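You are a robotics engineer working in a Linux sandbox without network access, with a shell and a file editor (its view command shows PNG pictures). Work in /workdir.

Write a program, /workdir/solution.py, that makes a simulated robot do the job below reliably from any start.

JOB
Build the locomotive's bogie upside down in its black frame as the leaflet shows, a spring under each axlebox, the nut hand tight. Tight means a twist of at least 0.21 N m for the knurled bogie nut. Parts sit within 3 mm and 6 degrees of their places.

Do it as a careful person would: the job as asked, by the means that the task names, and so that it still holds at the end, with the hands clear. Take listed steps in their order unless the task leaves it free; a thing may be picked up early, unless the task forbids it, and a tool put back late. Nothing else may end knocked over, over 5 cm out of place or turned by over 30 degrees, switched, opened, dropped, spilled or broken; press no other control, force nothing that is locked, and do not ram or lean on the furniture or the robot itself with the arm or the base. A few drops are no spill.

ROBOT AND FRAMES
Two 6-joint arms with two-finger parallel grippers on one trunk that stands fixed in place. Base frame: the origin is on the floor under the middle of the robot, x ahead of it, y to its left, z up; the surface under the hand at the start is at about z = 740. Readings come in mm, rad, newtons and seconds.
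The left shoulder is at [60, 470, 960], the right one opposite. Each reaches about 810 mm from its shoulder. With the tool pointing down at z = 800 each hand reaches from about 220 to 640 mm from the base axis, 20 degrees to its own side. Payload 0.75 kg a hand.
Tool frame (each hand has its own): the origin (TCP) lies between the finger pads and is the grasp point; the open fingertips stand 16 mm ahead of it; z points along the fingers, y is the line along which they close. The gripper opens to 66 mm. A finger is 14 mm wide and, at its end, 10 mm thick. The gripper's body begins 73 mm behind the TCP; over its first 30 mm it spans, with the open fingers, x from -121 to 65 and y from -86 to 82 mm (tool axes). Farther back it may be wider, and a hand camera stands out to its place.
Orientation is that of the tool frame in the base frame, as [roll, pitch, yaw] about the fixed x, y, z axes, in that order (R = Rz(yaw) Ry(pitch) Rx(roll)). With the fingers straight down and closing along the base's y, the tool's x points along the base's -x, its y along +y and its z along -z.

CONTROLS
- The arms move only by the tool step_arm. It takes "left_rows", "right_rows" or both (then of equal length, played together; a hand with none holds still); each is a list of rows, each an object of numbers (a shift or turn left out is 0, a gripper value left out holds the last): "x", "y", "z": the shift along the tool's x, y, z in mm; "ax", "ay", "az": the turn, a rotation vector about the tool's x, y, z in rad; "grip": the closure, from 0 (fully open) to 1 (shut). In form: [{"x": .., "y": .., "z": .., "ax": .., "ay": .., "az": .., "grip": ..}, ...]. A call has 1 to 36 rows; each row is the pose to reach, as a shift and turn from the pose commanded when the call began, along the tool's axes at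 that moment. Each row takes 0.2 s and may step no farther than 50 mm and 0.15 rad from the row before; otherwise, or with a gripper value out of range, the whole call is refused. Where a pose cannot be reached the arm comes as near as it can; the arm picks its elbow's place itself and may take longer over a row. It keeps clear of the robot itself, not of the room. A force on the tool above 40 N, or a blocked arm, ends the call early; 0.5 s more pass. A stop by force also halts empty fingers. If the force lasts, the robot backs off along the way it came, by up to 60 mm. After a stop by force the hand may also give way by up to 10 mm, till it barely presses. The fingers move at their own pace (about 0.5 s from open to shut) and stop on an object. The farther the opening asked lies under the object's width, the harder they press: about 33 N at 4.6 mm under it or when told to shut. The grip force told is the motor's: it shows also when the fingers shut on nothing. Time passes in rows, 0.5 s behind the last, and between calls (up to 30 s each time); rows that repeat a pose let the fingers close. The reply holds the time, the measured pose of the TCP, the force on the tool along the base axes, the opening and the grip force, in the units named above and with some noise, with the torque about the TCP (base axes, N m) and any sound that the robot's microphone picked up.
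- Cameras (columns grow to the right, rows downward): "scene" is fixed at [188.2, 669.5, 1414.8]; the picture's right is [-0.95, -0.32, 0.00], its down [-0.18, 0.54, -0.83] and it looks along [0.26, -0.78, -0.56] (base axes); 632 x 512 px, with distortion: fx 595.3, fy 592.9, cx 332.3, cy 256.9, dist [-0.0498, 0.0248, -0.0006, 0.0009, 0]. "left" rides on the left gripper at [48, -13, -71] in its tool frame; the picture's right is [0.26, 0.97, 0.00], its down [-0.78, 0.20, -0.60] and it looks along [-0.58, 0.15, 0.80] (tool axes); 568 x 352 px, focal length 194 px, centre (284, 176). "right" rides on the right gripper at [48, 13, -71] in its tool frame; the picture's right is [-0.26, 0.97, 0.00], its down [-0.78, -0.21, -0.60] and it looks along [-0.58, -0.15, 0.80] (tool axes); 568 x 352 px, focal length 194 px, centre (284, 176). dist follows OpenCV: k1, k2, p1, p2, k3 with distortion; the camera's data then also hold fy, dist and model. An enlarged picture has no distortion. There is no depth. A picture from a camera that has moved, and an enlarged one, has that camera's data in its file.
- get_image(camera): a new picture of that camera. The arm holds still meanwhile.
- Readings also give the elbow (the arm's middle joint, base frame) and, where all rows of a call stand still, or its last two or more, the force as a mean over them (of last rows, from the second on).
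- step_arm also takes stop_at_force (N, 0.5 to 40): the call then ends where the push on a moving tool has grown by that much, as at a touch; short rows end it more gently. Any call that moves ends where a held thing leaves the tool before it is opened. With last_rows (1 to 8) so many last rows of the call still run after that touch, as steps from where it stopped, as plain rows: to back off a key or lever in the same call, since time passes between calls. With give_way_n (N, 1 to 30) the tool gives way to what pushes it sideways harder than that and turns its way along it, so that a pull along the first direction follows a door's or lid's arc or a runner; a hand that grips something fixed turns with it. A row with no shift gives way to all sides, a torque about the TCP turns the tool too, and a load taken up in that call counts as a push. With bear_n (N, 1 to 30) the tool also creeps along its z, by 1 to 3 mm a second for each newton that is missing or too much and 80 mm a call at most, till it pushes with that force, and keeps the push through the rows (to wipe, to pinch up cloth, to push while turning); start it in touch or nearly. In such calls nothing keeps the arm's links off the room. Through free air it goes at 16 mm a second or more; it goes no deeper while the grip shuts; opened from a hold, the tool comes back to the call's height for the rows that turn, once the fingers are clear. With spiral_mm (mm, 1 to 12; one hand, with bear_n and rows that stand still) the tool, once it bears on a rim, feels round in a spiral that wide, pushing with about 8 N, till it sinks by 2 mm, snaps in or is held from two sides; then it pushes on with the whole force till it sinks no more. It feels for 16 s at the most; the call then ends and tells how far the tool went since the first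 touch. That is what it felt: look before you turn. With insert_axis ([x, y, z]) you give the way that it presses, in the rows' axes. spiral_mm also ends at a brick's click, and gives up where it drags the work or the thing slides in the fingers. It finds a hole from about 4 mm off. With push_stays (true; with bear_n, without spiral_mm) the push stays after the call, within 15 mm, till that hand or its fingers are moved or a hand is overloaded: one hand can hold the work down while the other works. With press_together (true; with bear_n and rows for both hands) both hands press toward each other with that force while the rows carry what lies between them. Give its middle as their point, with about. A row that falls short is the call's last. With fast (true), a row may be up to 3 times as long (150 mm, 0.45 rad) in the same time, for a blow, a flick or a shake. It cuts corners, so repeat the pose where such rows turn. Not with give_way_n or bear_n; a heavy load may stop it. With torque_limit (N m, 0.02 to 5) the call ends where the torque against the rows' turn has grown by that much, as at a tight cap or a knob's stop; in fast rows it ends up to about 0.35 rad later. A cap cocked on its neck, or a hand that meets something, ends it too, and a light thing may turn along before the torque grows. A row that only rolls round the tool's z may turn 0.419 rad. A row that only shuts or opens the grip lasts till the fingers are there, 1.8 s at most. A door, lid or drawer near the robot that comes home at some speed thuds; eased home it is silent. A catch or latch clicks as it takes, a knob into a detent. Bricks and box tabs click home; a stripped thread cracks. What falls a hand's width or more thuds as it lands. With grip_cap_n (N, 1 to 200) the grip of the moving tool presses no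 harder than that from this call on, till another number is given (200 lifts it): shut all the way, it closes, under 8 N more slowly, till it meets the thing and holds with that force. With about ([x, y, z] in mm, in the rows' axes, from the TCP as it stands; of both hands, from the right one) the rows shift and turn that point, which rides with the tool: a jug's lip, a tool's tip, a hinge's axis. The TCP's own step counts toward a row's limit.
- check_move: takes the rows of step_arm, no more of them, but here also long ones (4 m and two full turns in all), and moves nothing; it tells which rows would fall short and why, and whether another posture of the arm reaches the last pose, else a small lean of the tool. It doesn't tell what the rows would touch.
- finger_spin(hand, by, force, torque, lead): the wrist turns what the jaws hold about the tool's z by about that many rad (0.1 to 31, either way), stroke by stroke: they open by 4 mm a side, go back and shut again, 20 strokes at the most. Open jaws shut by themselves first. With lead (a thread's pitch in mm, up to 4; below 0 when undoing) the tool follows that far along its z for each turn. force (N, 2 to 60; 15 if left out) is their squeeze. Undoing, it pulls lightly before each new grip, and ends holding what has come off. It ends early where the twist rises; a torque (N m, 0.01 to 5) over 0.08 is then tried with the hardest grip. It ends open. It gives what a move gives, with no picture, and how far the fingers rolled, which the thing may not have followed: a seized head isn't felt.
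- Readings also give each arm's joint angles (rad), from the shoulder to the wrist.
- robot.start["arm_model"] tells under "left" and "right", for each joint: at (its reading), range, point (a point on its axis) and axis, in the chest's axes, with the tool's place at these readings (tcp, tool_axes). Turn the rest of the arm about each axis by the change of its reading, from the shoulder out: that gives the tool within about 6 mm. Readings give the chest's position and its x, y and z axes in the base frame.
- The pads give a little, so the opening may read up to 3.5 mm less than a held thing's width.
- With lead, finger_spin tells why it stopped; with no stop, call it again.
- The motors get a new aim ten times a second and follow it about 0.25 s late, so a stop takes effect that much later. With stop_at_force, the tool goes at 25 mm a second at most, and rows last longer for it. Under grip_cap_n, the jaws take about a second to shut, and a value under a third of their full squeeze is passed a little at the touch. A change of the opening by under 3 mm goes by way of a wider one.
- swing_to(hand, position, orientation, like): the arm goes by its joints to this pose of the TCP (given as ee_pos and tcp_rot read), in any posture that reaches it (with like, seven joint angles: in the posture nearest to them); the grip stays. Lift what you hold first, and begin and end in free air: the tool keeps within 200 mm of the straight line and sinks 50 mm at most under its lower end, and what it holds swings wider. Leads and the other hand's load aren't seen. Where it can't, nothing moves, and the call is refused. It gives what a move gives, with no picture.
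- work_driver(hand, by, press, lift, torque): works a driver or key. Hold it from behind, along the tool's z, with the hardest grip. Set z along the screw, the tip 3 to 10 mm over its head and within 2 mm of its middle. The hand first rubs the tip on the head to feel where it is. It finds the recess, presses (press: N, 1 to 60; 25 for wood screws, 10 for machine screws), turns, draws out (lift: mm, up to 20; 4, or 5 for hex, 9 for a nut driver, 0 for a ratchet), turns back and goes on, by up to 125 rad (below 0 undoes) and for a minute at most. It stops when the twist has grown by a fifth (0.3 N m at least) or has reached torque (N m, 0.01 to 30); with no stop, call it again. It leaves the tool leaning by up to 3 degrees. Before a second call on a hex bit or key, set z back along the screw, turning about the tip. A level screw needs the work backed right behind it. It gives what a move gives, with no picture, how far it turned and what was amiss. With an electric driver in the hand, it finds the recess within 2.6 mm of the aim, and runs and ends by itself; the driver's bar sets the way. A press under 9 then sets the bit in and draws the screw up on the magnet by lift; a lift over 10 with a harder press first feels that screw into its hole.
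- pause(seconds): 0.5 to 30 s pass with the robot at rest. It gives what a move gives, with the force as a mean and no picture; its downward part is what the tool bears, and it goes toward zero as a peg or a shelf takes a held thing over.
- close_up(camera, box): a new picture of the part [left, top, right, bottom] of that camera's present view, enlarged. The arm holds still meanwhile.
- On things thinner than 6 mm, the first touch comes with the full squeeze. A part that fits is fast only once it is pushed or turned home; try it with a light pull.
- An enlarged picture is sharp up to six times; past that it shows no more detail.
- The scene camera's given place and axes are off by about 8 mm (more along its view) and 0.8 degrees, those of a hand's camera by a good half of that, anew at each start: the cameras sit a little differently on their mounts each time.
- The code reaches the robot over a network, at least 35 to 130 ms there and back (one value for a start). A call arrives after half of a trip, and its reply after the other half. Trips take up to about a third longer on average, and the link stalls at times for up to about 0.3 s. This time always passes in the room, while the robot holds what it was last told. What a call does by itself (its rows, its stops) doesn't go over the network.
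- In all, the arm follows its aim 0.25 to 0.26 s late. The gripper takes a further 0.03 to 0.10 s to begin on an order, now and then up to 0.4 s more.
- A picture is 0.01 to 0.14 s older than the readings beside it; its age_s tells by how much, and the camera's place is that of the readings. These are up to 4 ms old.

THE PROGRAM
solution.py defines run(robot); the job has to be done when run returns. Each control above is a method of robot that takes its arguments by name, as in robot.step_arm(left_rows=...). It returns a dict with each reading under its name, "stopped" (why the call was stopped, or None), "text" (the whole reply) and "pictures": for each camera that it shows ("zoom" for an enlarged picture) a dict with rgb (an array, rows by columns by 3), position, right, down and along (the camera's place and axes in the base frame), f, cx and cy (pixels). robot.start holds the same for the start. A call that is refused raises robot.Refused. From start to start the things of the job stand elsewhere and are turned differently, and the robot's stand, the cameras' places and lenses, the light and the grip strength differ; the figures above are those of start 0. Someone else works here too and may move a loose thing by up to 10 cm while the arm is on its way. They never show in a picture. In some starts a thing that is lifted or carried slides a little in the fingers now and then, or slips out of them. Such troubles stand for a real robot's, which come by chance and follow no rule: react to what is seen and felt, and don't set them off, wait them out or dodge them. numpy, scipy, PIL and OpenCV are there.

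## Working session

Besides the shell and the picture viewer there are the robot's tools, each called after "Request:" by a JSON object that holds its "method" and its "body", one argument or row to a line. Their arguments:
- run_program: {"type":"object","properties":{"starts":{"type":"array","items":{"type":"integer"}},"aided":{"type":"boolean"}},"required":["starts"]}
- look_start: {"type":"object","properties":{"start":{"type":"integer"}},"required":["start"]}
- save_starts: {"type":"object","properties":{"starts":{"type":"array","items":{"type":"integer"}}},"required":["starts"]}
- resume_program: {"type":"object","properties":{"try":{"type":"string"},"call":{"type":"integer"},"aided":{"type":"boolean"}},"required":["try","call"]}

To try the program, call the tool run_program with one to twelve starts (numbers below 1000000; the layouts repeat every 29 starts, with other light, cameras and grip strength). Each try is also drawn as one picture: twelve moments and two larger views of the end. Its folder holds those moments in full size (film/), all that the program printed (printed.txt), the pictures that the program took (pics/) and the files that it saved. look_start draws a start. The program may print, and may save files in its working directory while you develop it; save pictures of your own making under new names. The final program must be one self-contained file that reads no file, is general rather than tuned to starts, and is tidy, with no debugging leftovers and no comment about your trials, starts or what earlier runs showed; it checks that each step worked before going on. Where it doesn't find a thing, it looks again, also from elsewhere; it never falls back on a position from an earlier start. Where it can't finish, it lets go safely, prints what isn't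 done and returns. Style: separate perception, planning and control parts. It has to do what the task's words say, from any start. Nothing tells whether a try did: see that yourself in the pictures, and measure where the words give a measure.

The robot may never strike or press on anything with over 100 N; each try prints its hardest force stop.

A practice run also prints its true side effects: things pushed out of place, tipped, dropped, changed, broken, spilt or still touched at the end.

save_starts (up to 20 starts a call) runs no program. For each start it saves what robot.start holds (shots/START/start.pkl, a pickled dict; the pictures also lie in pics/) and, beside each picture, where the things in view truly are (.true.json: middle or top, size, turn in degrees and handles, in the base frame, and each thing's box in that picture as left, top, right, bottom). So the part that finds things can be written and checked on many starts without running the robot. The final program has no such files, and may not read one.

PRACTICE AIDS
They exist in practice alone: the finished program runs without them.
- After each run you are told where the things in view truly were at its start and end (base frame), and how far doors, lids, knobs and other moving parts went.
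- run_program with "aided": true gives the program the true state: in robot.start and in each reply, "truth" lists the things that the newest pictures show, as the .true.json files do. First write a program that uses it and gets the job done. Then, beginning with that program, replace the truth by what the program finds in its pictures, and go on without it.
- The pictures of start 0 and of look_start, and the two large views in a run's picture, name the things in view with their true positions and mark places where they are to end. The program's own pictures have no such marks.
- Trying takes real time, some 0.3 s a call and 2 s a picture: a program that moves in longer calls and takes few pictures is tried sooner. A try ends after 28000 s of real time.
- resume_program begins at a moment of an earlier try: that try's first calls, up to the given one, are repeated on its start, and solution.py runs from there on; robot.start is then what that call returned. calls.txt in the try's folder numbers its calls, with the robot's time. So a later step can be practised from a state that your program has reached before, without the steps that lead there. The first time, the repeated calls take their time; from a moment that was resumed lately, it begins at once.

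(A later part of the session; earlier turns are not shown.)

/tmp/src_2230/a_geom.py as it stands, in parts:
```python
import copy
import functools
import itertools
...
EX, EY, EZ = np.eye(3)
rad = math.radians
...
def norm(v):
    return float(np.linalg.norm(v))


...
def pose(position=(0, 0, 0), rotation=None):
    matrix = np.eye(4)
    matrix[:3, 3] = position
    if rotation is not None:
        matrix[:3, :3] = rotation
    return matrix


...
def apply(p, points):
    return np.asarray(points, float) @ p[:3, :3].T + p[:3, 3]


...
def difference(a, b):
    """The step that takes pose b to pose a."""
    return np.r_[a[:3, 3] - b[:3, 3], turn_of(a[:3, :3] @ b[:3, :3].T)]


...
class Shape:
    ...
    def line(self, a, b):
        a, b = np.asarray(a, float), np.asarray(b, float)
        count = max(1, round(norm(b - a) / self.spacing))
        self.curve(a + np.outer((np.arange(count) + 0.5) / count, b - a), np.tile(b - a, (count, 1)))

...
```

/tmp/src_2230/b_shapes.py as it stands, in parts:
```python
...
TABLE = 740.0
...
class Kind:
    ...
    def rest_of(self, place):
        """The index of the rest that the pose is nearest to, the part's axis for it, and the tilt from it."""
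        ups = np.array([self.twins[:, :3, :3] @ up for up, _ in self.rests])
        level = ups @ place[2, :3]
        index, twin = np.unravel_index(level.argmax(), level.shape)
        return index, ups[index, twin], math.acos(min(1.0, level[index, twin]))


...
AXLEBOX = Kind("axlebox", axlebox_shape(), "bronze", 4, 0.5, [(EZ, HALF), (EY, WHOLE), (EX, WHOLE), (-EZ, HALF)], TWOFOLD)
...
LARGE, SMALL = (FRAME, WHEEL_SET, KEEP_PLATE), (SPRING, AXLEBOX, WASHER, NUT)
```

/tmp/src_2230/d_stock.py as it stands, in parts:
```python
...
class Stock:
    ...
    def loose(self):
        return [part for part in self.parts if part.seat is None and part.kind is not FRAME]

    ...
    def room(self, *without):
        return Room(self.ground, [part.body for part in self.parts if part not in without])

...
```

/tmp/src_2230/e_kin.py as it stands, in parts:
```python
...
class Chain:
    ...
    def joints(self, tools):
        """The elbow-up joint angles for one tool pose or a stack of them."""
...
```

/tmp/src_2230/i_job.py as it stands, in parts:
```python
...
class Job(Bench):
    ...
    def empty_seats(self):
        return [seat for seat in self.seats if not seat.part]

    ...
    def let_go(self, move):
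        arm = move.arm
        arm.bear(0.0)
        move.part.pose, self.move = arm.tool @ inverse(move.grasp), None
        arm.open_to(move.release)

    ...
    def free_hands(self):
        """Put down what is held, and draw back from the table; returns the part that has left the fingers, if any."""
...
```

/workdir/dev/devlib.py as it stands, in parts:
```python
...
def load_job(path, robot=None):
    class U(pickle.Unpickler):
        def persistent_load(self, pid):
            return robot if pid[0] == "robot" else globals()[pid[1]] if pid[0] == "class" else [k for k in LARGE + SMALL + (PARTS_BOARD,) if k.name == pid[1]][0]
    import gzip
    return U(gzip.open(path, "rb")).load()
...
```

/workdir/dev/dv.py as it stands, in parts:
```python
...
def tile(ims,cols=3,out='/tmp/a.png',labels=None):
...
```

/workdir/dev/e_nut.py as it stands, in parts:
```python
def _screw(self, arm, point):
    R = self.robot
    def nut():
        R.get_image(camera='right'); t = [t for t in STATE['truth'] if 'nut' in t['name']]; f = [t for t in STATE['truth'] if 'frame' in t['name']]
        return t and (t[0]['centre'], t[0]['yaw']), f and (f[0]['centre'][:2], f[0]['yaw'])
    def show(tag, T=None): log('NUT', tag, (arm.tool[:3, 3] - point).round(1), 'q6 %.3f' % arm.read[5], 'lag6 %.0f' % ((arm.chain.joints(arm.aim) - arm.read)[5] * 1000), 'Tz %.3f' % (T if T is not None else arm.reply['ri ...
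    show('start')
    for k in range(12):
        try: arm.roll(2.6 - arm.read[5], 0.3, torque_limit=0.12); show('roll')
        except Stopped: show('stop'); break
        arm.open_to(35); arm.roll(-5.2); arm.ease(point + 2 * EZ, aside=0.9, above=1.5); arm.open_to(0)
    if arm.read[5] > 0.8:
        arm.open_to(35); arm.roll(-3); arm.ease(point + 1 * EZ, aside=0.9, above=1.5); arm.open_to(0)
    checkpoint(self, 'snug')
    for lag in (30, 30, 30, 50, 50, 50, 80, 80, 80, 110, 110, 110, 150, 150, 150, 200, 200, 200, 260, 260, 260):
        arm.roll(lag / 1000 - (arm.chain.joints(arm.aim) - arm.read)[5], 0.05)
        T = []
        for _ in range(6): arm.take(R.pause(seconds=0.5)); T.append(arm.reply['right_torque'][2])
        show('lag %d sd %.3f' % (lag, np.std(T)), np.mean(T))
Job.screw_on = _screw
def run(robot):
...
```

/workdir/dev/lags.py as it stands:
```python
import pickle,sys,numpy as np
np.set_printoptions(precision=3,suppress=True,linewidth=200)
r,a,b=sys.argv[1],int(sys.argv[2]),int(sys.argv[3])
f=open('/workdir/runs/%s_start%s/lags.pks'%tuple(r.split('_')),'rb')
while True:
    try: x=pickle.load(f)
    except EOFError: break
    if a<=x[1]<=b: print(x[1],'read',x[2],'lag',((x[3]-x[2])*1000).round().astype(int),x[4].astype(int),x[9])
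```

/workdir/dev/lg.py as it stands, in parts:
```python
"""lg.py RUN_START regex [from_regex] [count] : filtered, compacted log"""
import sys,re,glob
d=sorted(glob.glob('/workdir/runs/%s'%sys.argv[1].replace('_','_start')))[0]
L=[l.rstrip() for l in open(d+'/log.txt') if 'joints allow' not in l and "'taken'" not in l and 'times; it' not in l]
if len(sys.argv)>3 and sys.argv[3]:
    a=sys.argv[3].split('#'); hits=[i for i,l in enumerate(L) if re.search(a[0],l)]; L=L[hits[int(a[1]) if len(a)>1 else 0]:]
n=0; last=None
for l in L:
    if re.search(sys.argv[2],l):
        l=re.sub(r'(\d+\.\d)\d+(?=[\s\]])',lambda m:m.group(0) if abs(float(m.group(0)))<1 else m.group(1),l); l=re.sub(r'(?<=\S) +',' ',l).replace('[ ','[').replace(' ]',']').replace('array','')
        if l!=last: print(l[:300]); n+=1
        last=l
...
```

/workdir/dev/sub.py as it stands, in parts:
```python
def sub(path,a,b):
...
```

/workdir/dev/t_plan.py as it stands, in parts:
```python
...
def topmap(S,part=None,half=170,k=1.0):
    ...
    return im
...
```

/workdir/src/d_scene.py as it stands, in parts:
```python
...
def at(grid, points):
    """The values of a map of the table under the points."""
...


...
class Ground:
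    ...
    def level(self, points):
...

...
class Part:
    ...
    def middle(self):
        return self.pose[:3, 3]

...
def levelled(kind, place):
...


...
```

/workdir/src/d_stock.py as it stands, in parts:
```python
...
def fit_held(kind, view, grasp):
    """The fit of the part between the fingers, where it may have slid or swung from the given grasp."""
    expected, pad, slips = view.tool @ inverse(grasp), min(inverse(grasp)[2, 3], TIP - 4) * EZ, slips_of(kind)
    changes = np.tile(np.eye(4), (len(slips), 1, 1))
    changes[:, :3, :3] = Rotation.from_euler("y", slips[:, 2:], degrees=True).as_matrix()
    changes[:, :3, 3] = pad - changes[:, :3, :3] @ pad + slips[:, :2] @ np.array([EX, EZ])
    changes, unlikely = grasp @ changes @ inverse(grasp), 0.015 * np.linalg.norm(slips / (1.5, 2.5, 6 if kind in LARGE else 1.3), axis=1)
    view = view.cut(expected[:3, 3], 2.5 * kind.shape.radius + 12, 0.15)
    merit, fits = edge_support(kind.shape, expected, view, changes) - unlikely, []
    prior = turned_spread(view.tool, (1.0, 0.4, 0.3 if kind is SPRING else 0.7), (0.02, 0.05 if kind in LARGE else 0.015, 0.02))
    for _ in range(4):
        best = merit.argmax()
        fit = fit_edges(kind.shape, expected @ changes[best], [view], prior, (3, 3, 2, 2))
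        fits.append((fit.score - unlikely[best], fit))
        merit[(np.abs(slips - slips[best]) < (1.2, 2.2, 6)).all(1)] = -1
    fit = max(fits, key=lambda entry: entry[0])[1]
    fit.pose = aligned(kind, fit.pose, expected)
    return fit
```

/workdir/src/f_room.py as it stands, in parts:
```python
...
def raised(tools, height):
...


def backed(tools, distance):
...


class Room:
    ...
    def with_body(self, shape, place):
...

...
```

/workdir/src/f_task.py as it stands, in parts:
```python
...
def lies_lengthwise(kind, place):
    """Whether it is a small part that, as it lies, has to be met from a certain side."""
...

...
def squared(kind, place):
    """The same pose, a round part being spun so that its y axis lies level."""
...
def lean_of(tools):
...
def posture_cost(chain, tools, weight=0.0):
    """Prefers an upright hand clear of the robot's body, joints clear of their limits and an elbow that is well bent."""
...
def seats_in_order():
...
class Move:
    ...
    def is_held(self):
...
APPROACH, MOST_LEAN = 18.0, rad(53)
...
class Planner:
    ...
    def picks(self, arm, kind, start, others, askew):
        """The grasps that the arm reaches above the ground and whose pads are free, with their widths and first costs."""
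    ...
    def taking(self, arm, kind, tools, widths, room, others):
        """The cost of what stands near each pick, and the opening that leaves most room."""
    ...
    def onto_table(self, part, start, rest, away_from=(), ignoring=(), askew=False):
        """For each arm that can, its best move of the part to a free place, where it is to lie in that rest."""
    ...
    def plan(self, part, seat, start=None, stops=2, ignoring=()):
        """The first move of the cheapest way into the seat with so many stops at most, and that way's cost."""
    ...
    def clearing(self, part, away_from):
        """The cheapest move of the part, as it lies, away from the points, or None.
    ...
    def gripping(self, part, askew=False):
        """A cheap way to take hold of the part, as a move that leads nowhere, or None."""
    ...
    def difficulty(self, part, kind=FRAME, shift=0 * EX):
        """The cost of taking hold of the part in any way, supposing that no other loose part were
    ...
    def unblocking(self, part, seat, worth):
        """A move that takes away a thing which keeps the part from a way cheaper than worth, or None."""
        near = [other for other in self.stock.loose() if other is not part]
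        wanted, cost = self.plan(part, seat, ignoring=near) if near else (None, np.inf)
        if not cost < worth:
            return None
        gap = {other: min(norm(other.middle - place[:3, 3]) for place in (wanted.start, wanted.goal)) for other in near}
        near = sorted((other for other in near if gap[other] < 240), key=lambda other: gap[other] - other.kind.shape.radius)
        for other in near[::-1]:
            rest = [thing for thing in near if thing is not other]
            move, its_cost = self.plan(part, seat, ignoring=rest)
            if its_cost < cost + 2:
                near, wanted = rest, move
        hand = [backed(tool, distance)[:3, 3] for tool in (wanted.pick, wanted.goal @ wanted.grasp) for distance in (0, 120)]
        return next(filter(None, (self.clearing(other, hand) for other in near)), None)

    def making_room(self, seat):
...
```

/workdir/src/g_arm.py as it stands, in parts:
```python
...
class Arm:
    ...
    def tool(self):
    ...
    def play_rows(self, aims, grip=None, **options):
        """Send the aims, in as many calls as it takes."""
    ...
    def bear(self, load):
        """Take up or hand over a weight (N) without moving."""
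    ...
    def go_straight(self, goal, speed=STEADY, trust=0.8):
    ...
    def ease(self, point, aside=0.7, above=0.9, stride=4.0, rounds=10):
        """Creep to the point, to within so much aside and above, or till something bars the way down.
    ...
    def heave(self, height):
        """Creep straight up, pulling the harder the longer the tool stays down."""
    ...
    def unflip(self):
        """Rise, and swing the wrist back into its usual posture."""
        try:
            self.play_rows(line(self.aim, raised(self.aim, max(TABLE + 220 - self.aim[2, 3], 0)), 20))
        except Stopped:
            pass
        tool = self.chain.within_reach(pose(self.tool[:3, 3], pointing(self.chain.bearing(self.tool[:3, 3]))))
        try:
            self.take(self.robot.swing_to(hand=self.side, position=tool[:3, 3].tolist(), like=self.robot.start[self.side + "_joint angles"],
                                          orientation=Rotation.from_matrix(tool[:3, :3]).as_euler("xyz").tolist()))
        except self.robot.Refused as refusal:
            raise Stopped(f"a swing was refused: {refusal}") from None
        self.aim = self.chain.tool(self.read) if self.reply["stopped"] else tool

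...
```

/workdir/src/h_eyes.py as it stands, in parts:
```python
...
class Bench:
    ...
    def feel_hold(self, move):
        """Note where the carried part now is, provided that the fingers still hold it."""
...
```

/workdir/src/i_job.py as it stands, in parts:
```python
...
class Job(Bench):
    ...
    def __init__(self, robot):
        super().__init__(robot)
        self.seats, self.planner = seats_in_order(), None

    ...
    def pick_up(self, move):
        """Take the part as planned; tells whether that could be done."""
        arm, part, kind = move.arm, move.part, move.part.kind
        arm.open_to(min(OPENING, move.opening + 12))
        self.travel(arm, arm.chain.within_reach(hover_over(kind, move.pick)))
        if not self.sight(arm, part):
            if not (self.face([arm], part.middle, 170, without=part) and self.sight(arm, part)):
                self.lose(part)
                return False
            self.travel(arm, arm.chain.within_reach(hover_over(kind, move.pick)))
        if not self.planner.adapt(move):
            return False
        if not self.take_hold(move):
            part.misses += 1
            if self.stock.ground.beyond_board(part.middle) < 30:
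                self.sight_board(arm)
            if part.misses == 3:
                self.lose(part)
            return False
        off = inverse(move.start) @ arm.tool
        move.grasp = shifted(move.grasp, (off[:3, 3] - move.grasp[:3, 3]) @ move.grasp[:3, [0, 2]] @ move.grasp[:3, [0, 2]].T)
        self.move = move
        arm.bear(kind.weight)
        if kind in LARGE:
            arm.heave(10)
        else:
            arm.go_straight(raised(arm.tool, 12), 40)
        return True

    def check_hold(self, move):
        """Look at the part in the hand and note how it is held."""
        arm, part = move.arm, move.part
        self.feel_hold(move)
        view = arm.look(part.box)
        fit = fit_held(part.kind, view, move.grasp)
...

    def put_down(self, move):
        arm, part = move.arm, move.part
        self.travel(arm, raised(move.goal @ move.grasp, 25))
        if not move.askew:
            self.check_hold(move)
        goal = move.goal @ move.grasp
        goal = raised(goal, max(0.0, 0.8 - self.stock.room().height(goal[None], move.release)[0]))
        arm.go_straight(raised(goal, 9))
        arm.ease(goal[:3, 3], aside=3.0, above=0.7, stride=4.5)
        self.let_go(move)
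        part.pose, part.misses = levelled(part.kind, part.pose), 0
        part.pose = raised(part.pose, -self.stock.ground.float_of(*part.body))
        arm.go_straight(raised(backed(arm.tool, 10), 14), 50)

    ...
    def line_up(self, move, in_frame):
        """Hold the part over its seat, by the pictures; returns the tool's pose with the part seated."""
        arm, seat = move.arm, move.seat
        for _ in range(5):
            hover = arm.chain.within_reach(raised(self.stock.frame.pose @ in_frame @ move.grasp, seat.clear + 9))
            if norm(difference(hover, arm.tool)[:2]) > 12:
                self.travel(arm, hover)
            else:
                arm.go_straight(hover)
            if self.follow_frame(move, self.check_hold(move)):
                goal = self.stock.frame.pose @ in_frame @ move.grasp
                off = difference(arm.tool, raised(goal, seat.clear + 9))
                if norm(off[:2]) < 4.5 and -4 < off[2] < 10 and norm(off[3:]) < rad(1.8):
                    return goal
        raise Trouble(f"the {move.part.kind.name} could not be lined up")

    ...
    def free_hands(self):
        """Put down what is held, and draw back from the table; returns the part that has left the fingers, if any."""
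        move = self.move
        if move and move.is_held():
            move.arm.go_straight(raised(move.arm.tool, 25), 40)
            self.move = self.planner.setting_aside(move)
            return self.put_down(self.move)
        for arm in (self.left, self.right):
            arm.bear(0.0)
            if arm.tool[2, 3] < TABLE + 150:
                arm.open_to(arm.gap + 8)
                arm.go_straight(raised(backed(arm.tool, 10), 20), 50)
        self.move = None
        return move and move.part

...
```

```bash
cd /workdir && python3 dev/lg.py 054_27 'PLAN|TROUBLE|!!|END|ASTRAY|BARRED|LOST|DRAG' | cut -c1-170 | head -30; (python3 dev/t_plan.py 27 20 21 22 > /tmp/o1 2>&1 & python3 dev/t_plan.py 23 24 25 26 28 > /tmp/o2 2>&1; wait); cat /tmp/o1 /tmp/o2 | cut -c1-700
```

```text
PLAN spring right seat [409.7 -246.5 747.] [432.4 -332.1 760.6] cost 1.4 lean [0.08 0.05] 11.7 25.7 20.7 [0. 0. 13.] t 139.6 cpu 40.7
PLAN spring right seat [437.2 -182.6 757.] [486.7 -309.6 761.8] cost 1.0 lean [0.03 0.08] 11.7 25.7 20.7 [0. 0. 13.] t 209.6 cpu 42.8
  !! 142 step_arm None {'right hand out of reach, approached as far as the arm can': 'row 24 (row 24: joint 6 at its end (1 is at the shoulder); short by 1.0 mm and 0.07 
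TROUBLE right hand out of reach, approached as far as the arm can
PLAN spring right seat [592.1 -512.0 747.] [486.4 -309.2 760.8] cost 1.0 lean [0. 0.37] 11.7 25.7 20.7 [0. 0. 13.] t 255.2 cpu 44.3
PLAN spring right table [376.6 64.4 747.0] [480. -80. 757.] cost 0.93 lean [15. 15.] 11.7 25.7 20.7 [-0. -0. 14.] t 295.6 cpu 48.5
PLAN spring right seat [479.2 -80.3 757.] [474.3 -443. 760.2] cost 1.0 lean [0. 0.49] 11.7 25.7 20.7 [0. 0. 13.] t 326.0 cpu 49.4
PLAN spring right table [405.0 104.6 757.5] [480. -80. 757.] cost 1.5 lean [30.5 30.] 11.7 25.7 20.7 [0. -0. 14.] t 374.4 cpu 52.5
PLAN spring right seat [479.7 -79.5 757.] [530.4 -422. 760.7] cost 1.0 lean [0. 0.14] 11.7 25.7 20.7 [0. 0. 13.] t 406.2 cpu 53.7
PLAN axlebox right table [379.3 -31.1 749.3] [480. -80. 762.4] cost 3.1 lean [37.7 42.5] 30.0 44.0 39.0 [0. 0. 16.] t 454.4 cpu 56.3
PLAN axlebox right seat [479.2 -80.3 761.] [430.0 -332.5 779.0] cost 0.41 lean [0. 0.2] 18.6 32.6 27.6 [0. 0. 8.] t 490.4 cpu 61.1
PLAN axlebox left table [460.2 63.5 761.0] [432. 0. 761.] cost 0.99 lean [7.5 7.5] 18.6 32.6 27.6 [0. 0. 11.] t 169.8 cpu 64.5
PLAN axlebox right seat [430.8 -0.05 761.] [486.7 -309.5 779.8] cost 0.90 lean [7.5 7.7] 18.6 32.6 27.6 [0. 0. 11.] t 543.2 cpu 67.3
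PLAN axlebox left table [542.7 176.5 751.0] [432. 0. 761.] cost 1.5 lean [15.0 15.] 30.0 44.0 39.0 [-2.5 0. 13.] t 581.7 cpu 74.1
PLAN axlebox right seat [432.8 -0.37 761.] [474.9 -443.2 779.0] cost 1.6 lean [15. 15.1] 18.6 26.6 27.6 [0. 0. 14.] t 641.1 cpu 76.6
PLAN axlebox right seat [429.8 -1.1 761.0] [474.9 -443.2 779.0] cost 1.4 lean [7.4 7.3] 18.6 26.6 27.6 [0. 0. 14.] t 704.5 cpu 78.0
DEAD END axlebox
END the axlebox could not be fitted
27 37s 18 moves [axlebox [654. 145. 751.] 16s] Rwh(595,-35) c3.9 l47/14 w13; Lwh(593,69)>(448,0) c4.5 l36/26 w13;
20 37s 21 moves Rke(522,-55)>(560,-208) c2.7 l22/22 w44; Lwh(537,246)>(432,144) c1.6 l11/7 w13; Lax(639,172)>(432,-32) c1.7 l22/22 w30; Rax(432,-32)>(448,-64) c2.8 l37/42 w30; Rax(448,-64) c0.4 l0/0 w18; Rwh(543,59) c5.0 l48/22 w13;
21 15s 19 moves Rsp(359,-154)>(464,-208) c3.3 l29/50 w11; Rsp(507,-151)>(464,-208) c3.9 l52/27 w11; Rax(384,-192) c0.4 l0/0 w18; Rwh(498,64) c3.4 l46/14 w13;
22 22s 17 moves Lwh(615,155)>(448,0) c4.2 l27/26 w13; Rwh(448,0) c3.5 l21/33 w13; [wheel set [633.   7. 789.] 2s] Rke(585,-91) c5.2 l37/37 w44;
23 43s 22 moves Lsp(347,34)>(384,-80) c6.8 l29/40 w11; Lwh(585,213)>(448,128) c2.0 l30/7 w13; Rsp(416,-16) c1.1 l0/0 w11; Lax(374,249)>(416,0) c3.4 l37/42 w30; Lwh(547,69)>(432,0) c3.6 l26/26 w13;
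24 17s 20 moves Rax(399,-200)>(608,-448) c5.0 l37/42 w30; Rax(329,-43)>(400,-144) c6.1 l22/47 w30; Rax(400,-144) c0.4 l0/0 w18; Rwh(547,20) c3.7 l46/15 w13; Lwh(589,171)>(416,-16) c3.5 l21/21 w13;
25 19s 21 moves Rsp(403,-195)>(368,-224) c4.9 l45/34 w11; Rsp(511,-197)>(496,-272) c4.2 l52/27 w11; Lax(599,154)>(384,-16)S c4.1 l15/15 w37; Rax(384,-16) c0.4 l0/0 w18;
26 20s 20 moves Rax(352,-192) c0.4 l0/0 w18; Rwh(506,64) c3.6 l46/14 w13;
28 13s 19 moves Rwh(547,57) c5.1 l48/22 w13;
```

```bash
cd /workdir && grep -B9 -m1 'joint 6 at its end' runs/054_start27/log.txt | cut -c1-150; python3 dev/lags.py 054_27 136 143;  grep -B5 -m1 'joint 6 at its end' runs/054_start25/log.txt | cut -c1-150; python3 dev/lags.py 054_25 312 316; python3 dev/lg.py 054_22 'PLAN|hoist|held|TROUBLE' 'PLAN wheel set' 40 | grep -v 'force on' | cut -c1-170
```

```text
      rows 137 right 2  [ 435.64 -183.29  768.01] 10.9
  grip -1.78 10.9 11.7 [ 0.2  -0.06 -1.99  0.2  -0.1   0.13]
      rows 138 right 4  [ 435.66 -183.97  778.44] 10.9
      rows 139 right 26  [ 485.28 -310.87  843.74] 10.9
    view 75 f 826
  held 0.66 142 [ 0.06 -0.31  2.84 -0.13 -0.09 -0.  ] 
    view 76 f 194
  frame 0.73 813 [ 0.21  0.33 -1.01  0.09  0.27  0.51] z 739.8
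  anew 1.08
  !! 142 step_arm None {'right hand out of reach, approached as far as the arm can': 'row 24 (row 24: joint 6 at its end (1 is at the shoulder); short
136 read [ 0.638  0.683  1.554  0.044  0.888 -0.142] lag [ 2  4  2 -6 -3  5] [1 0 0 0 1 0] [3.5, 1.7, 3.0]
138 read [ 0.638  0.661  1.554  0.042  0.911 -0.136] lag [  2 -23   3  -5   4  -1] [0 1 0 0 1 0] [7.2, 5.5, -7.5]
139 read [0.344 0.496 1.6   0.046 1.041 1.549] lag [ -1 -22   6  -9   0   7] [1 1 1 0 1 1] [12.1, 5.2, -4.5]
143 read [0.344 0.476 1.603 0.058 1.064 3.058] lag [  0 -21 -19  -1   8   0] [0 1 1 0 1 0] [1.3, 0.5, -7.7]
  held 0.53 569 [-1.73 -0.04  2.46 -0.73 -0.27  0.25] 
    view 100 f 194
  frame 0.72 705 [ 0.57  0.76 -1.01  0.25  0.13  0.36] z 737.73
  anew 0.32
      rows 314 right 36  [ 365.29 -325.34  823.67] 18.0
  !! 315 step_arm None {'right hand out of reach, approached as far as the arm can': 'row 24 (row 24: joint 6 at its end (1 is at the shoulder); short
316 read [0.418 0.181 2.11  0.089 0.852 3.058] lag [  5 -18 -11   1   5   1] [0 1 1 0 1 0] [-0.5, 0.0, -8.7]
PLAN wheel set left table [615.8 155.2 783.3] [448. 0. 789.] cost 4.2 lean [27.8 26.8] 13.0 27.0 33.0 [0. 0. 6.] t 653.8 cpu 76.6
  hoist [601.2 155.8 877.9] [-0.52 0.81 0.97 -0.1 0.98 0.91] 0.9 [25.3, -15.2, -20.6]
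  hoist [466.7 248.1 889.8] [-0.53 0.81 0.96 0.02 1.8 0.9] -0.32 [8.2, -4.5, -4.1]
  hoist [464.1 250.1 1061.8] [-0.53 0.44 0.95 0.03 1.8 0.91] -1.5 [4.5, -2.2, -10.2]
  hoist [437.8 264.1 920.9] [-0.53 0.48 1.3 0.03 1.5 0.91] -1.7 [-2.2, 0.9, -1.6]
  held 0.51 376 [0.39 0.05 -1.0 -0.01 -7.3 -0.03]
PLAN wheel set right seat [449.0 -65.0 788.6] [607.2 -295.3 794.6] cost 2.3 lean [21.0 33.7] 13.0 27.0 22.0 [0. 0. 6.] t 712.0 cpu 81.7
  held 0.65 395 [0.33 -0.12 -0.2 -0.01 0.32 0.02]
  held 0.66 395 [-0.03 0. -0.09 0.01 -0.1 -0.02]
PLAN wheel set left table [628.1 15.7 784.4] [448. 0. 789.] cost 18.5 lean [52.5 37.5] 11.0 25.0 31.0 [-4.0 -47.5 32.7] t 798.4 cpu 93.8
PLAN wheel set left table [624.9 13.8 790.2] [448. -64. 789.] cost 27.6 lean [39.3 33.2] 13.0 27.0 33.0 [-6.0 0. 9.5] t 897.3 cpu 96.4
PLAN wheel set left table [627.3 14.5 789.1] [448. 0. 789.] cost 12.2 lean [52.5 37.5] 11.0 25.0 31.0 [4.0 47.5 32.7] t 907.5 cpu 99.1
  hoist [589.3 31.4 868.0] [-0.52 1.1 0.56 -0.88 1.0 1.3] 1.9 [13.9, -8.5, -10.6]
  hoist [419.9 128.6 887.3] [-0.52 1.1 0.54 -0.87 2.1 2.0] 0.49 [-5.0, 2.6, -2.8]
  hoist [415.1 129.2 1060.4] [-0.52 0.8 0.57 -0.86 2.0 2.0] -0.26 [25.1, -11.3, -1.3]
  hoist [410. 111.3 932.4] [-0.52 0.85 0.98 -0.87 1.8 2.0] -0.14 [3.5, -1.2, -0.3]
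  held 0.7 559 [-0.98 0.53 -0.14 -0.1 -0. -0.1]
PLAN wheel set right seat [448.2 0.24 789.] [490.8 -314.2 793.8] cost 1.7 lean [16.7 7.1] 13.0 27.0 33.0 [-0. -0. 6.] t 891.3 cpu 104.5
  hoist [457.2 14.4 849.2] [0.98 0.95 0.79 -0.32 1.1 -0.59] 1.1 [3.3, 4.1, -12.3]
  hoist [329.8 -114.6 894.8] [0.98 0.94 0.78 -0.18 2.1 -0.59] -0.17 [4.3, 7.4, -6.5]
  hoist [331.8 -110.7 1045.9] [0.98 0.62 0.75 -0.18 2.1 -0.59] -1.0 [2.2, 3.8, -9.8]
  hoist [314.3 -135.5 914.2] [0.97 0.65 1.2 -0.18 1.8 -0.59] -1.2 [1.6, 1.6, 0.9]
  held 0.59 412 [-0.56 -0.08 0.92 0.01 0.48 0.06]
  held 0.62 412 [0.02 -0.07 0.08 0. 0.04 0.03]
  held 0.64 411 [0.13 -0.07 -0.02 0.01 0.14 0.07]
PLAN keep plate right seat [585.1 -91.2 764.0] [549.1 -304.0 799.4] cost 5.1 lean [37.3 37.1] 44.0 58.0 53.0 [-0. 0. 8.] t 1039.6 cpu 116.1
  hoist [586. -86.0 802.6] [0.5 1.1 0.6 0.5 1.2 -1.3] 0.34 [20.1, 11.7, -12.8]
```

```bash
cd /workdir && python3 dev/lg.py 054_22 'PLAN|sight|adapt|grip|TROUBLE|heave|!!|LOST' 'PLAN wheel set left table *\[ *628' 22 | cut -c1-150; ls runs/054_start22/*.pk runs/054_start27/*.pk | tr '\n' ' '; cat > /tmp/c.py <<'E'
__name__='x'
exec(open('/workdir/dev/t_plan.py').read())
ims=[]
for n,P in ((27,(654,145)),(22,(630,10))):
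    j=load_job('/workdir/dev/stock%d.pk'%n); S=j.stock
    p=min(S.parts,key=lambda p:norm(p.middle[:2]-P)); ims.append(topmap(S,p,200,1.3)); print(p.pose.round(2))
tile(ims,2)
E
python3 /tmp/c.py
```

```text
PLAN wheel set left table [628.1 15.7 784.4] [448. 0. 789.] cost 18.5 lean [52.5 37.5] 11.0 25.0 31.0 [-4.0 -47.5 32.7] t 798.4 cpu 93.8
  sight 0.64 False [624.9 13.8 790.2] [-3.2 -1.8 5.8]
  adapt [-3.2 -1.8 5.8 0.02 4.4 -1.0] [0.06] 22.12
PLAN wheel set left table [624.9 13.8 790.2] [448. -64. 789.] cost 27.6 lean [39.3 33.2] 13.0 27.0 33.0 [-6.0 0. 9.5] t 897.3 cpu 96.4
  sight 0.67 False [627.3 14.5 789.1] [2.3 0.69 -1.1]
  adapt [2.3 0.69 -1.1 -0. -3.4 1.2] [inf] 19.13
PLAN wheel set left table [627.3 14.5 789.1] [448. 0. 789.] cost 12.2 lean [52.5 37.5] 11.0 25.0 31.0 [4.0 47.5 32.7] t 907.5 cpu 99.1
  sight 0.75 False [627.5 11.7 789.4] [0.19 -2.8 0.32]
  adapt [0.19 -2.8 0.32 -0. -0.51 0.36] [0.24] 45.87
  grip -0.81 10.7 11.0 [-0.12 -0.26 -1.7 -0.45 0.05 0.63]
    heave [0.7 -0.29 5.7] [4.6, -2.6, -13.1]
    heave [0.24 0.45 -0.48] [0.2, -0.7, -11.9]
PLAN wheel set right seat [448.2 0.24 789.] [490.8 -314.2 793.8] cost 1.7 lean [16.7 7.1] 13.0 27.0 33.0 [-0. -0. 6.] t 891.3 cpu 104.5
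  sight 0.61 False [451.5 5.6 788.4] [3.2 5.4 -0.57]
  adapt [3.2 5.4 -0.57 0.67 -0. 0.43] [0.06] 21.82
  grip -0.92 12.6 13.0 [0.22 -0.16 -0.85 -0.01 -0.02 -0.2]
    heave [2.6 1.3 8.8] [2.1, 2.7, -13.2]
    heave [1.4 -0.39 4.4] [1.4, 3.1, -13.4]
    heave [-0.49 -0.84 -0.4] [2.1, 2.2, -13.5]
PLAN keep plate right seat [585.1 -91.2 764.0] [549.1 -304.0 799.4] cost 5.1 lean [37.3 37.1] 44.0 58.0 53.0 [-0. 0. 8.] t 1039.6 cpu 116.1
  sight 0.71 True [580.2 -82.2 764.3] [-4.9 9.0 0.29]
  adapt [-4.9 9.0 0.29 0.93 0.05 3.0] [0.9] 3.74
runs/054_start22/job_0068.pk runs/054_start22/job_0117.pk runs/054_start22/job_0148.pk runs/054_start22/job_0201.pk runs/054_start22/job_0252.pk runs/054_start22/job_0286.pk runs/054_start22/job_0335.pk runs/054_start22/job_0392.pk runs/054_start22/job_0454.pk runs/054_start22/job_0470trouble.pk runs/054_start22/job_0471trouble.pk runs/054_start22/job_0472trouble.pk runs/054_start22/job_0473trouble.pk runs/054_start22/job_0474trouble.pk runs/054_start22/job_0542.pk runs/054_start22/job_0637.pk runs/054_start22/job_0684.pk runs/054_start22/job_0726.pk runs/054_start22/job_0742trouble.pk runs/054_start22/job_0770trouble.pk runs/054_start22/job_0798trouble.pk runs/054_start22/job_0843nut.pk runs/054_start27/job_0096.pk runs/054_start27/job_0128.pk runs/054_start27/job_0142trouble.pk runs/054_start27/job_0183.pk runs/054_start27/job_0240.pk runs/054_start27/job_0296.pk runs/054_start27/job_0346.pk runs/054_start27/job_0403.pk runs/054_start27/job_0468.pk [[  0.75  -0.67  -0.   653.62]
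 [  0.67   0.75   0.   144.71]
 [  0.    -0.     1.   751.01]
 [  0.     0.     0.     1.  ]]
[[  0.01  -0.03   1.   632.54]
 [ -0.    -1.    -0.03   6.85]
 [  1.    -0.    -0.01 789.41]
 [  0.     0.     0.     1.  ]]
```

View /tmp/a.png

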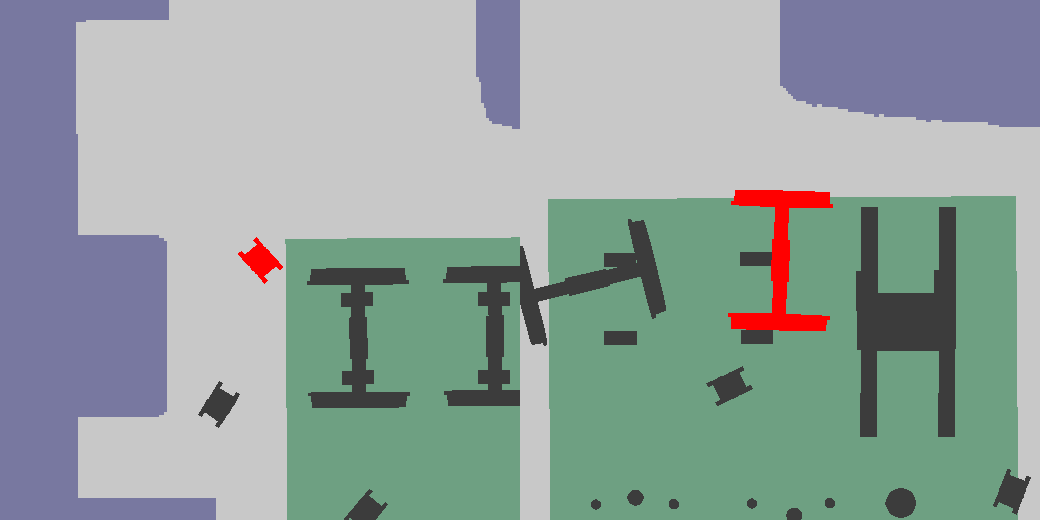

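```bash
cd /workdir && cat > /tmp/c.py <<'E'
__name__='x'
exec(open('/workdir/dev/t_plan.py').read())
def log(*a): pass
j=load_job('/workdir/runs/054_start27/job_0468.pk'); S=j.stock; PL=j.planner
p=[p for p in S.loose() if p.kind is AXLEBOX][0]; seat=j.empty_seats()[0]
print(p.middle,AXLEBOX.rests,lies_lengthwise(AXLEBOX,p.pose),AXLEBOX.rest_of(p.pose))
for askew in (False,True):
    m=PL.gripping(p,askew); print(askew,m and (m.cost,np.degrees(lean_of(m.pick)),m.width,m.opening,m.arm.chain.joints(m.pick),posture_cost(m.arm.chain,m.pick,AXLEBOX.weight)))
    st=squared(AXLEBOX,p.pose); others=S.room(p)
    g,w,c=PL.picks(j.left,AXLEBOX,st,others,askew); print(len(g),np.sort(c)[:3])
    if len(g):
        more,op=PL.taking(j.left,AXLEBOX,st@g,w,others.with_body(AXLEBOX.shape,st),others); print(' finite',np.isfinite(more).sum(),np.sort(c+more)[:5])
    for rest in (0,1): print(' ',rest,[(m.cost,m.goal[:3,3]) for m in PL.onto_table(p,p.pose,rest,askew=askew)])
print(PL.difficulty(p))
near=[o for o in S.loose() if o is not p]
print(PL.plan(p,seat,ignoring=near)[1])
for m in PL.onto_table(p,p.pose,0,ignoring=near,askew=True): print(m.cost,m.goal[:3,3],PL.plan(p,seat,levelled(p.kind,m.goal),1,near)[1])
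E
python3 /tmp/c.py
```

```text
[653.62 144.71 751.01] [(array([0., 0., 1.]), 3.141592653589793), (array([0., 1., 0.]), 6.283185307179586), (array([1., 0., 0.]), 6.283185307179586), (array([-0., -0., -1.]), 3.141592653589793)] True (np.int64(0), array([0., 0., 1.]), 0.0031281878014779653)
False None
102 [1.29 1.31 1.31]
 finite 0 [inf inf inf inf inf]
  0 []
  1 []
True None
246 [2.92 2.92 3.  ]
 finite 0 [inf inf inf inf inf]
  0 []
  1 []
7.225433082831957
10.050350500067097
8.435679578157885 [464.  -64.  763.9] 0.41467092190921373
```

```bash
cd /workdir && cat > /tmp/e.py <<'E'
exec(open('dev/sub.py').read())
sub('f_task','''        hand = [backed(tool, distance)[:3, 3] for tool in (wanted.pick, wanted.goal @ wanted.grasp) for distance in (0, 120)]
        return next(filter(None, (self.clearing(other, hand) for other in near)), None)
''','''        taking, leaving = ([backed(tool, distance)[:3, 3] for distance in (0, 120)] for tool in (wanted.pick, wanted.goal @ wanted.grasp))
        moves = (self.clearing(other, taking + (leaving if for_good else [other.middle])) for for_good in (True, False) for other in near)
        return next(filter(None, moves), None)
''')
sub('i_job','''            if norm(difference(hover, arm.tool)[:2]) > 12:
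''','''            way = difference(hover, arm.tool)
            if norm(way[:2]) > 12 or norm(way[3:]) > rad(15):
''')
sub('i_job','''        self.move = move
        arm.bear(kind.weight)
        if kind in LARGE:
            arm.heave(10)
        else:
            arm.go_straight(raised(arm.tool, 12), 40)
        return True
''','''        self.move = move
        try:
            arm.bear(kind.weight)
            if kind in LARGE:
                arm.heave(10)
            else:
                arm.go_straight(raised(arm.tool, 12), 40)
        except Trouble:
            self.planner.mishaps.append(move.pick)
            self.leave_here(move)
            return False
        return True
''')
sub('i_job','''    def put_down(self, move):''','''    def leave_here(self, move):
        """Lower the part where the hand is, till something bears it, and let go."""
        log("  LEAVE", move.part.kind.name)  # DEV
        arm, part = move.arm, move.part
        self.feel_hold(move)
        room, points = self.stock.room(part), apply(part.pose, part.kind.shape.vertices)
        height = (points[:, 2] - np.maximum(at(room.tops, points), room.ground.level(points))).min()
        with contextlib.suppress(Stopped):
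            if height > 12:
                arm.go_straight(raised(arm.tool, 10 - height), 40)
            arm.ease(arm.tool[:3, 3] - 14 * EZ, aside=5.0)
        move.release, part.misses = move.opening, part.misses + 1
        self.let_go(move)
        arm.go_straight(backed(arm.tool, APPROACH), 50)

    def put_down(self, move):''')
sub('i_job','''        if move and move.is_held():
            move.arm.go_straight(raised(move.arm.tool, 25), 40)
''','''        if move and move.is_held():
            self.setbacks += 1
            if self.setbacks > 2:
                return self.leave_here(move)
            move.arm.go_straight(raised(move.arm.tool, 25), 40)
''')
sub('i_job','''        self.move = move
        try:
            arm.bear''','''        self.move, self.setbacks = move, 0
        try:
            arm.bear''')
sub('i_job','self.seats, self.planner = seats_in_order(), None','self.seats, self.planner, self.setbacks = seats_in_order(), None, 0')
sub('i_job','''        for _ in range(4):
            try:
                self.free_hands()''','''        for _ in range(6):
            try:
                self.free_hands()''')
sub('g_arm','''        try:
            self.play_rows(line(self.aim, raised(self.aim, max(TABLE + 220 - self.aim[2, 3], 0)), 20))
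        except Stopped:
            pass
''','''        with contextlib.suppress(Stopped):
            self.play_rows(line(self.aim, raised(self.aim, max(TABLE + 220 - self.aim[2, 3], 0)), 20))
''')
sub('a_geom','import copy\n','import contextlib\nimport copy\n')
E
python3 /tmp/e.py; head -30 src/a_geom.py;  python3 dev/t_plan.py 27; python3 dev/lg.py 054_22 'PLAN|held|anew|TROUBLE|frame|down|BARRED' 'PLAN nut' 40 | cut -c1-150
```

```text
import contextlib
import copy
import functools
import itertools
import math

import cv2
import numpy as np
from scipy.ndimage import map_coordinates
from scipy.optimize import least_squares
from scipy.spatial import ConvexHull
from scipy.spatial.transform import Rotation

# ======================================================================================
# Geometry helpers (mm, rad; a pose is a 4 x 4 matrix)
# ======================================================================================

EX, EY, EZ = np.eye(3)
rad = math.radians


def vec(*values):
    return np.array(values, float)


def norm(v):
    return float(np.linalg.norm(v))


def unit(v):
27 24s 20 moves Lwh(593,69)>(448,0) c4.5 l36/26 w13; Lax(653,144)>(368,-16)S c9.0 l37/27 w29; Rax(368,-16) c0.5 l0/0 w18; Rwh(595,-35) c3.9 l47/14 w13;
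PLAN nut right seat [564.9 -407.5 749.0] [547.1 -304.0 823.7] cost 0.22 lean [0.02 1.0] 27.8 41.8 36.8 [0. 0. 11.] t 1166.2 cpu 126.6
  held 0.74 193 [1.9 0.08 -4.5 0.37 0.29 0.]
  frame 0.69 189 [0.61 -0.11 0.53 0.15 -0.13 -0.12] z 744.29
  anew None
TROUBLE the nut needs another grasp
  held 0.79 193 [0.26 0.12 -0.35 -0.19 0.36 0.]
PLAN nut right seat [608.5 -462.7 749.] [547.6 -304.3 824.2] cost 0.21 lean [0. 1.0] 27.8 41.8 36.8 [0. 0. 11.] t 1206.5 cpu 130.5
  held 0.46 197 [-2.5 0.02 -3.3 0.27 -3.8 0.]
  frame 0.72 186 [0. -0.08 -0.21 0.05 0.07 -0.06] z 744.08
  anew None
TROUBLE the nut needs another grasp
  held 0.76 203 [2.8 0.16 -3.3 0.47 4.1 0.05]
PLAN nut right seat [608.3 -463.9 749.] [547.7 -304.5 824.0] cost 0.21 lean [0. 0.94] 27.8 41.8 36.8 [0. 0. 11.] t 1245.9 cpu 133.9
  held 0.48 200 [-2.8 -0.09 -3.3 0.06 -3.8 -0.]
  frame 0.72 190 [-0.05 0.16 0.17 0.04 0.09 0.04] z 744.25
  anew None
TROUBLE the nut needs another grasp
  held 0.74 203 [2.8 0.21 -3.2 0.03 4.0 0.01]
PLAN nut right seat [607.3 -462.6 749.] [547.7 -304.4 824.2] cost 0.21 lean [0. 0.85] 27.8 41.8 36.8 [0. 0. 11.] t 1287.1 cpu 139.5
  held 0.39 192 [-1.1 0.06 -3.1 0.06 -4.3 0.]
  frame 0.65 208 [-0.08 -0.12 -0.34 -0. -0.07 0.1] z 743.91
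  held 0.47 191 [-1.3 0.02 -3. -0.53 -3.7 0.]
  frame 0.7 204 [0.11 0.09 0.24 0.3 0.1 0.1] z 744.15
  held 0.7 194 [2.8 0.18 -3.5 0.1 4.5 -0.04]
  frame 0.73 248 [0.12 -0.1 0.2 -0.37 0.05 0.04] z 744.35
  held 0.76 194 [0.14 0.04 -0.12 0.02 0.19 -0.]
  frame 0.76 221 [-0.05 0.4 -0.4 0.29 -0.02 -0.03] z 743.94
  down 8.32
```

```bash
cd /workdir && cat src/d_stock.py; grep -h ' held ' runs/05[0-4]*/log.txt | wc -l
```

```text
# ======================================================================================
# Perception: keeping track of the parts
# ======================================================================================

SURE = {FRAME: 0.55, WHEEL_SET: 0.45, KEEP_PLATE: 0.55, SPRING: 0.66, AXLEBOX: 0.62, WASHER: 0.74, NUT: 0.66}
DOUBTFUL = 0.45
FRAME_NEARBY = spread((8, 8, 3), (0.012, 0.012, 0.08))


def turned_spread(axes, shift, angle):
    """Like spread, with the deviations given along the axes."""
    both = np.kron(np.eye(2), axes[:3, :3])
    return both @ spread(shift, angle) @ both.T


class Stock:
    """The parts as last seen, and the spots that may be parts."""

    def __init__(self, ground):
        self.ground, self.parts, self.doubts = ground, [], []

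    def of(self, kind):
        return [part for part in self.parts if part.kind is kind]

    @property
    def frame(self):
        return self.of(FRAME)[0]

    def loose(self):
        return [part for part in self.parts if part.seat is None and part.kind is not FRAME]

    def riders(self):
        return [part for part in self.parts if part.seat and part.kind is not SPRING]

    def in_frame(self, part):
        """Whether the part lies within the frame or on top of the bogie."""
        half = BOGIE_HALF + 12 if self.ground.float_of(*part.body) > 5 else FRAME.shape.high[:2] - 2
        return any(np.all(np.abs(apply(inverse(frame.pose), part.middle)[:2]) < half) for frame in self.of(FRAME))

    def missing(self):
        return [kind for kind in (*LARGE, WASHER, NUT, AXLEBOX, SPRING) if len(self.of(kind)) < kind.count]

    def room(self, *without):
        return Room(self.ground, [part.body for part in self.parts if part not in without])

    def bodies(self, *without):
        return self.room(*without).bodies + [(RIM, self.ground.board)]

    def move_frame(self, place):
        self.frame.pose = place
        for part in self.parts:
            if part.seat:
                part.pose = place @ part.seat.pose

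    def move_board(self, place):
        change = place @ inverse(self.ground.board)
        for part in self.loose():
            if self.ground.beyond_board(part.middle) < 0:
                part.pose = change @ part.pose
        self.ground.board = place

    def relocate(self, kind, place):
        """Note a new place of the frame or the board, and of what rides on it."""
        (self.move_frame if kind is FRAME else self.move_board)(place)

    def note(self, kind, fit):
        """Take a fit for a part if it is good and no better one stands in its place, else for a doubt."""
        part = Part(kind, fit)
        rivals = [other for other in self.parts if other.kind.shape.distance([apply(inverse(other.pose), part.middle)])[0] < 2.5]
        if fit.score < DOUBTFUL or any(other.kind in LARGE or other.seat or other.margin >= part.margin for other in rivals):
            return
        if part.margin < 0:
            self.doubts.append(part)
        else:
            self.parts = [other for other in self.parts if other not in rivals] + [part]

    def add_large(self, view, more_views=()):
        """Note the large parts that the view shows; the other views tell how high a wheel set lies."""
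        for kind in LARGE:
            if kind in self.missing():
                explained = silhouettes(view, own_fingers(view) + [part.body for part in self.parts], 4)
                for fit in find_large(kind, view, self.ground, explained):
                    if kind in self.missing() and all(norm(part.middle - fit.pose[:3, 3]) > 45 for part in self.of(kind)):
                        if kind is WHEEL_SET and more_views:
                            fit.pose = self.triangulate(fit.pose, view.eye, more_views)
                        self.parts.append(Part(kind, fit))

    def triangulate(self, place, eye, views):
        """The pose of a wheel set that suits all the views best."""
        views = [view.screened(self.room().bodies) for view in views if view.sees(place[None, :3, 3], 40)[0]]
        fits = [fit_edges(WHEEL_SET.shape, start, views[::1 + len(views) // 6], ANY_POSE, (5, 3, 2, 2))
                for start in self.ground.wheel_set_rests(place, eye)]
        log("large", [(round(fit.score, 2), fit.pose[:3, 3] - place[:3, 3]) for fit in fits])  # DEV
        return max(fits, key=lambda fit: fit.score).pose

    def spots(self, kind, view):
        """Where the view shows what may be another part of the kind."""
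        margin = 2 * view.scale_at(view.on_level(view.size / 2, TABLE))
        return spots_of(kind, view, self.ground, silhouettes(view, self.bodies() + own_fingers(view), margin))

    def refit(self, part, view):
        """The fit of a loose part near where it was last seen."""
        propped = self.ground.float_of(*part.body) > 2 or part.kind.rest_of(part.pose)[2] > rad(8)
        if self.in_frame(part) and part.kind is SPRING and propped:
            axes = [part.pose[:3, 2], *SLANTS[np.abs(SLANTS @ part.pose[:3, 2]) > 0.9]]
            return fit_coil([view], part.middle, axes, (6, 6, 0), [other.body for other in self.of(SPRING) if other is not part])
        if self.in_frame(part) and (part.kind in LARGE or propped):
            return self.fit_seated(part, view)
        if part.kind in SMALL:
            return recognise(part.kind, view, part.middle, self.ground, self.bodies(part), part.pose)
        view, shape = view.screened(self.room(part).bodies), part.kind.shape
        starts = (part.pose, slide_search(shape, part.pose, view, 20 * view.scale_at(part.middle)).pose)
        starts = [fit_edges(shape, start, [view], spread((15, 15, 4), 0.15), (14, 10, 7)).pose for start in starts]
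        return max((fit_lying(part.kind, start, view, self.ground) for start in starts), key=lambda fit: fit.score)

    def hunt_frame(self, view):
        """The fit of the frame after it has been moved."""
        frame = self.frame
        guesses = [flat_pose(*frame.middle[:2] + (x, y), yaw_of(frame.pose) + yaw)
                   for x in (-70, 0, 70) for y in (-70, 0, 70) for yaw in np.radians(np.arange(-84, 85, 8))]
        guesses = [guess for guess in guesses if view.sees(guess[None, :3, 3] + 30 * EZ, 20)[0]] or [frame.pose]
        fits, before = [], frame.pose
        for slid in best_slides(FRAME.shape, guesses, view.screened([part.body for part in self.loose()]), 42, 4):
            self.move_frame(self.ground.lay(FRAME, slid.pose, view.eye))
            fits.append(self.refit_frame([view]))
        self.move_frame(before)
        return max(fits, key=lambda fit: fit.score * (fit.count > 300))

    def refit_frame(self, views):
        """The fit of the frame near where it was last seen; the first view is a wide one."""
        frame = self.frame
        wide = views[0].screened([part.body for part in self.loose()], 2.0).screened([part.body for part in self.riders()])
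        expected = flat_pose(*frame.middle[:2], yaw_of(frame.pose))
        fit = fit_edges(FRAME.shape, frame.pose, [wide], FRAME_NEARBY, (7, 5, 3, 2), expected)
        if fit.score < SURE[FRAME] + 0.1:
            slid = slide_search(FRAME.shape, frame.pose, wide, 25 * wide.scale_at(frame.middle)).pose
            fit = max(fit, fit_edges(FRAME.shape, slid, [wide], FRAME_NEARBY, (14, 10, 7, 5, 3, 2), expected), key=lambda fit: fit.score)
        fit.pose = self.fit_bogie(fit.pose, views, (4, 3, 3)).pose
        return fit

    def refit_board(self, view):
        view = view.screened(self.room().bodies).showing(greenness(view), 0.3)
        return fit_edges(BOARD, self.ground.board, [view], LYING_FLAT, (16, 12, 9, 6, 4, 3, 2, 2))

    def fit_bogie(self, start, views, reaches):
        """The fit of the frame together with the parts that show in it."""
        whole = Group([(FRAME.shape, np.eye(4))] + [(part.kind.shape, part.seat.pose) for part in self.riders()])
        views = [view.screened([part.body for part in self.loose()], 3.0) for view in views]
        return fit_edges(whole, start, views, FRAME_NEARBY, reaches, flat_pose(*self.frame.middle[:2], yaw_of(self.frame.pose)))

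    def fit_seated(self, part, view):
        """The fit of a part near where it should sit."""
        view, shape = view.screened(self.room(part).bodies), part.kind.shape
        fit = fit_edges(shape, part.pose, [view], spread(3, 0.1), (10, 7, 5, 3, 3, 2))
        slid = slide_search(shape, part.pose, view, 6 * view.scale_at(part.middle)).pose
        farther = fit_edges(shape, slid, [view], spread(4, 0.1), (10, 7, 5, 3, 3, 2), part.pose)
        fit = farther if farther.score > fit.score + 0.08 else fit
        fit.pose = aligned(part.kind, fit.pose, part.pose)
        return fit


def slips_of(kind):
    """How a held part may be off its grasp: along the tool's x and z, and by a swing (degrees).

    A spring's picture does not tell its distance well enough to allow for both shifts at once.
    """
    if kind is SPRING:
        return np.array([(x, 0, 0) for x in np.arange(-2.5, 2.1, 0.25)] + [(0, z, 0) for z in np.arange(2.75, 7.1, 0.25)])
    swings = np.arange(-20, 21, 2 if kind in LARGE else 4)
    return np.stack(np.meshgrid(np.arange(-6, 6.1, 0.5), np.arange(-3, 8.1, 0.5), swings), -1).reshape(-1, 3)


def fit_held(kind, view, grasp):
    """The fit of the part between the fingers, where it may have slid or swung from the given grasp."""
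    expected, pad, slips = view.tool @ inverse(grasp), min(inverse(grasp)[2, 3], TIP - 4) * EZ, slips_of(kind)
    changes = np.tile(np.eye(4), (len(slips), 1, 1))
    changes[:, :3, :3] = Rotation.from_euler("y", slips[:, 2:], degrees=True).as_matrix()
    changes[:, :3, 3] = pad - changes[:, :3, :3] @ pad + slips[:, :2] @ np.array([EX, EZ])
    changes, unlikely = grasp @ changes @ inverse(grasp), 0.015 * np.linalg.norm(slips / (1.5, 2.5, 6 if kind in LARGE else 1.3), axis=1)
    view = view.cut(expected[:3, 3], 2.5 * kind.shape.radius + 12, 0.15)
    merit, fits = edge_support(kind.shape, expected, view, changes) - unlikely, []
    prior = turned_spread(view.tool, (1.0, 0.4, 0.3 if kind is SPRING else 0.7), (0.02, 0.05 if kind in LARGE else 0.015, 0.02))
    for _ in range(4):
        best = merit.argmax()
        fit = fit_edges(kind.shape, expected @ changes[best], [view], prior, (3, 3, 2, 2))
        fits.append((fit.score - unlikely[best], fit))
        merit[(np.abs(slips - slips[best]) < (1.2, 2.2, 6)).all(1)] = -1
    fit = max(fits, key=lambda entry: entry[0])[1]
    fit.pose = aligned(kind, fit.pose, expected)
    return fit
919
```

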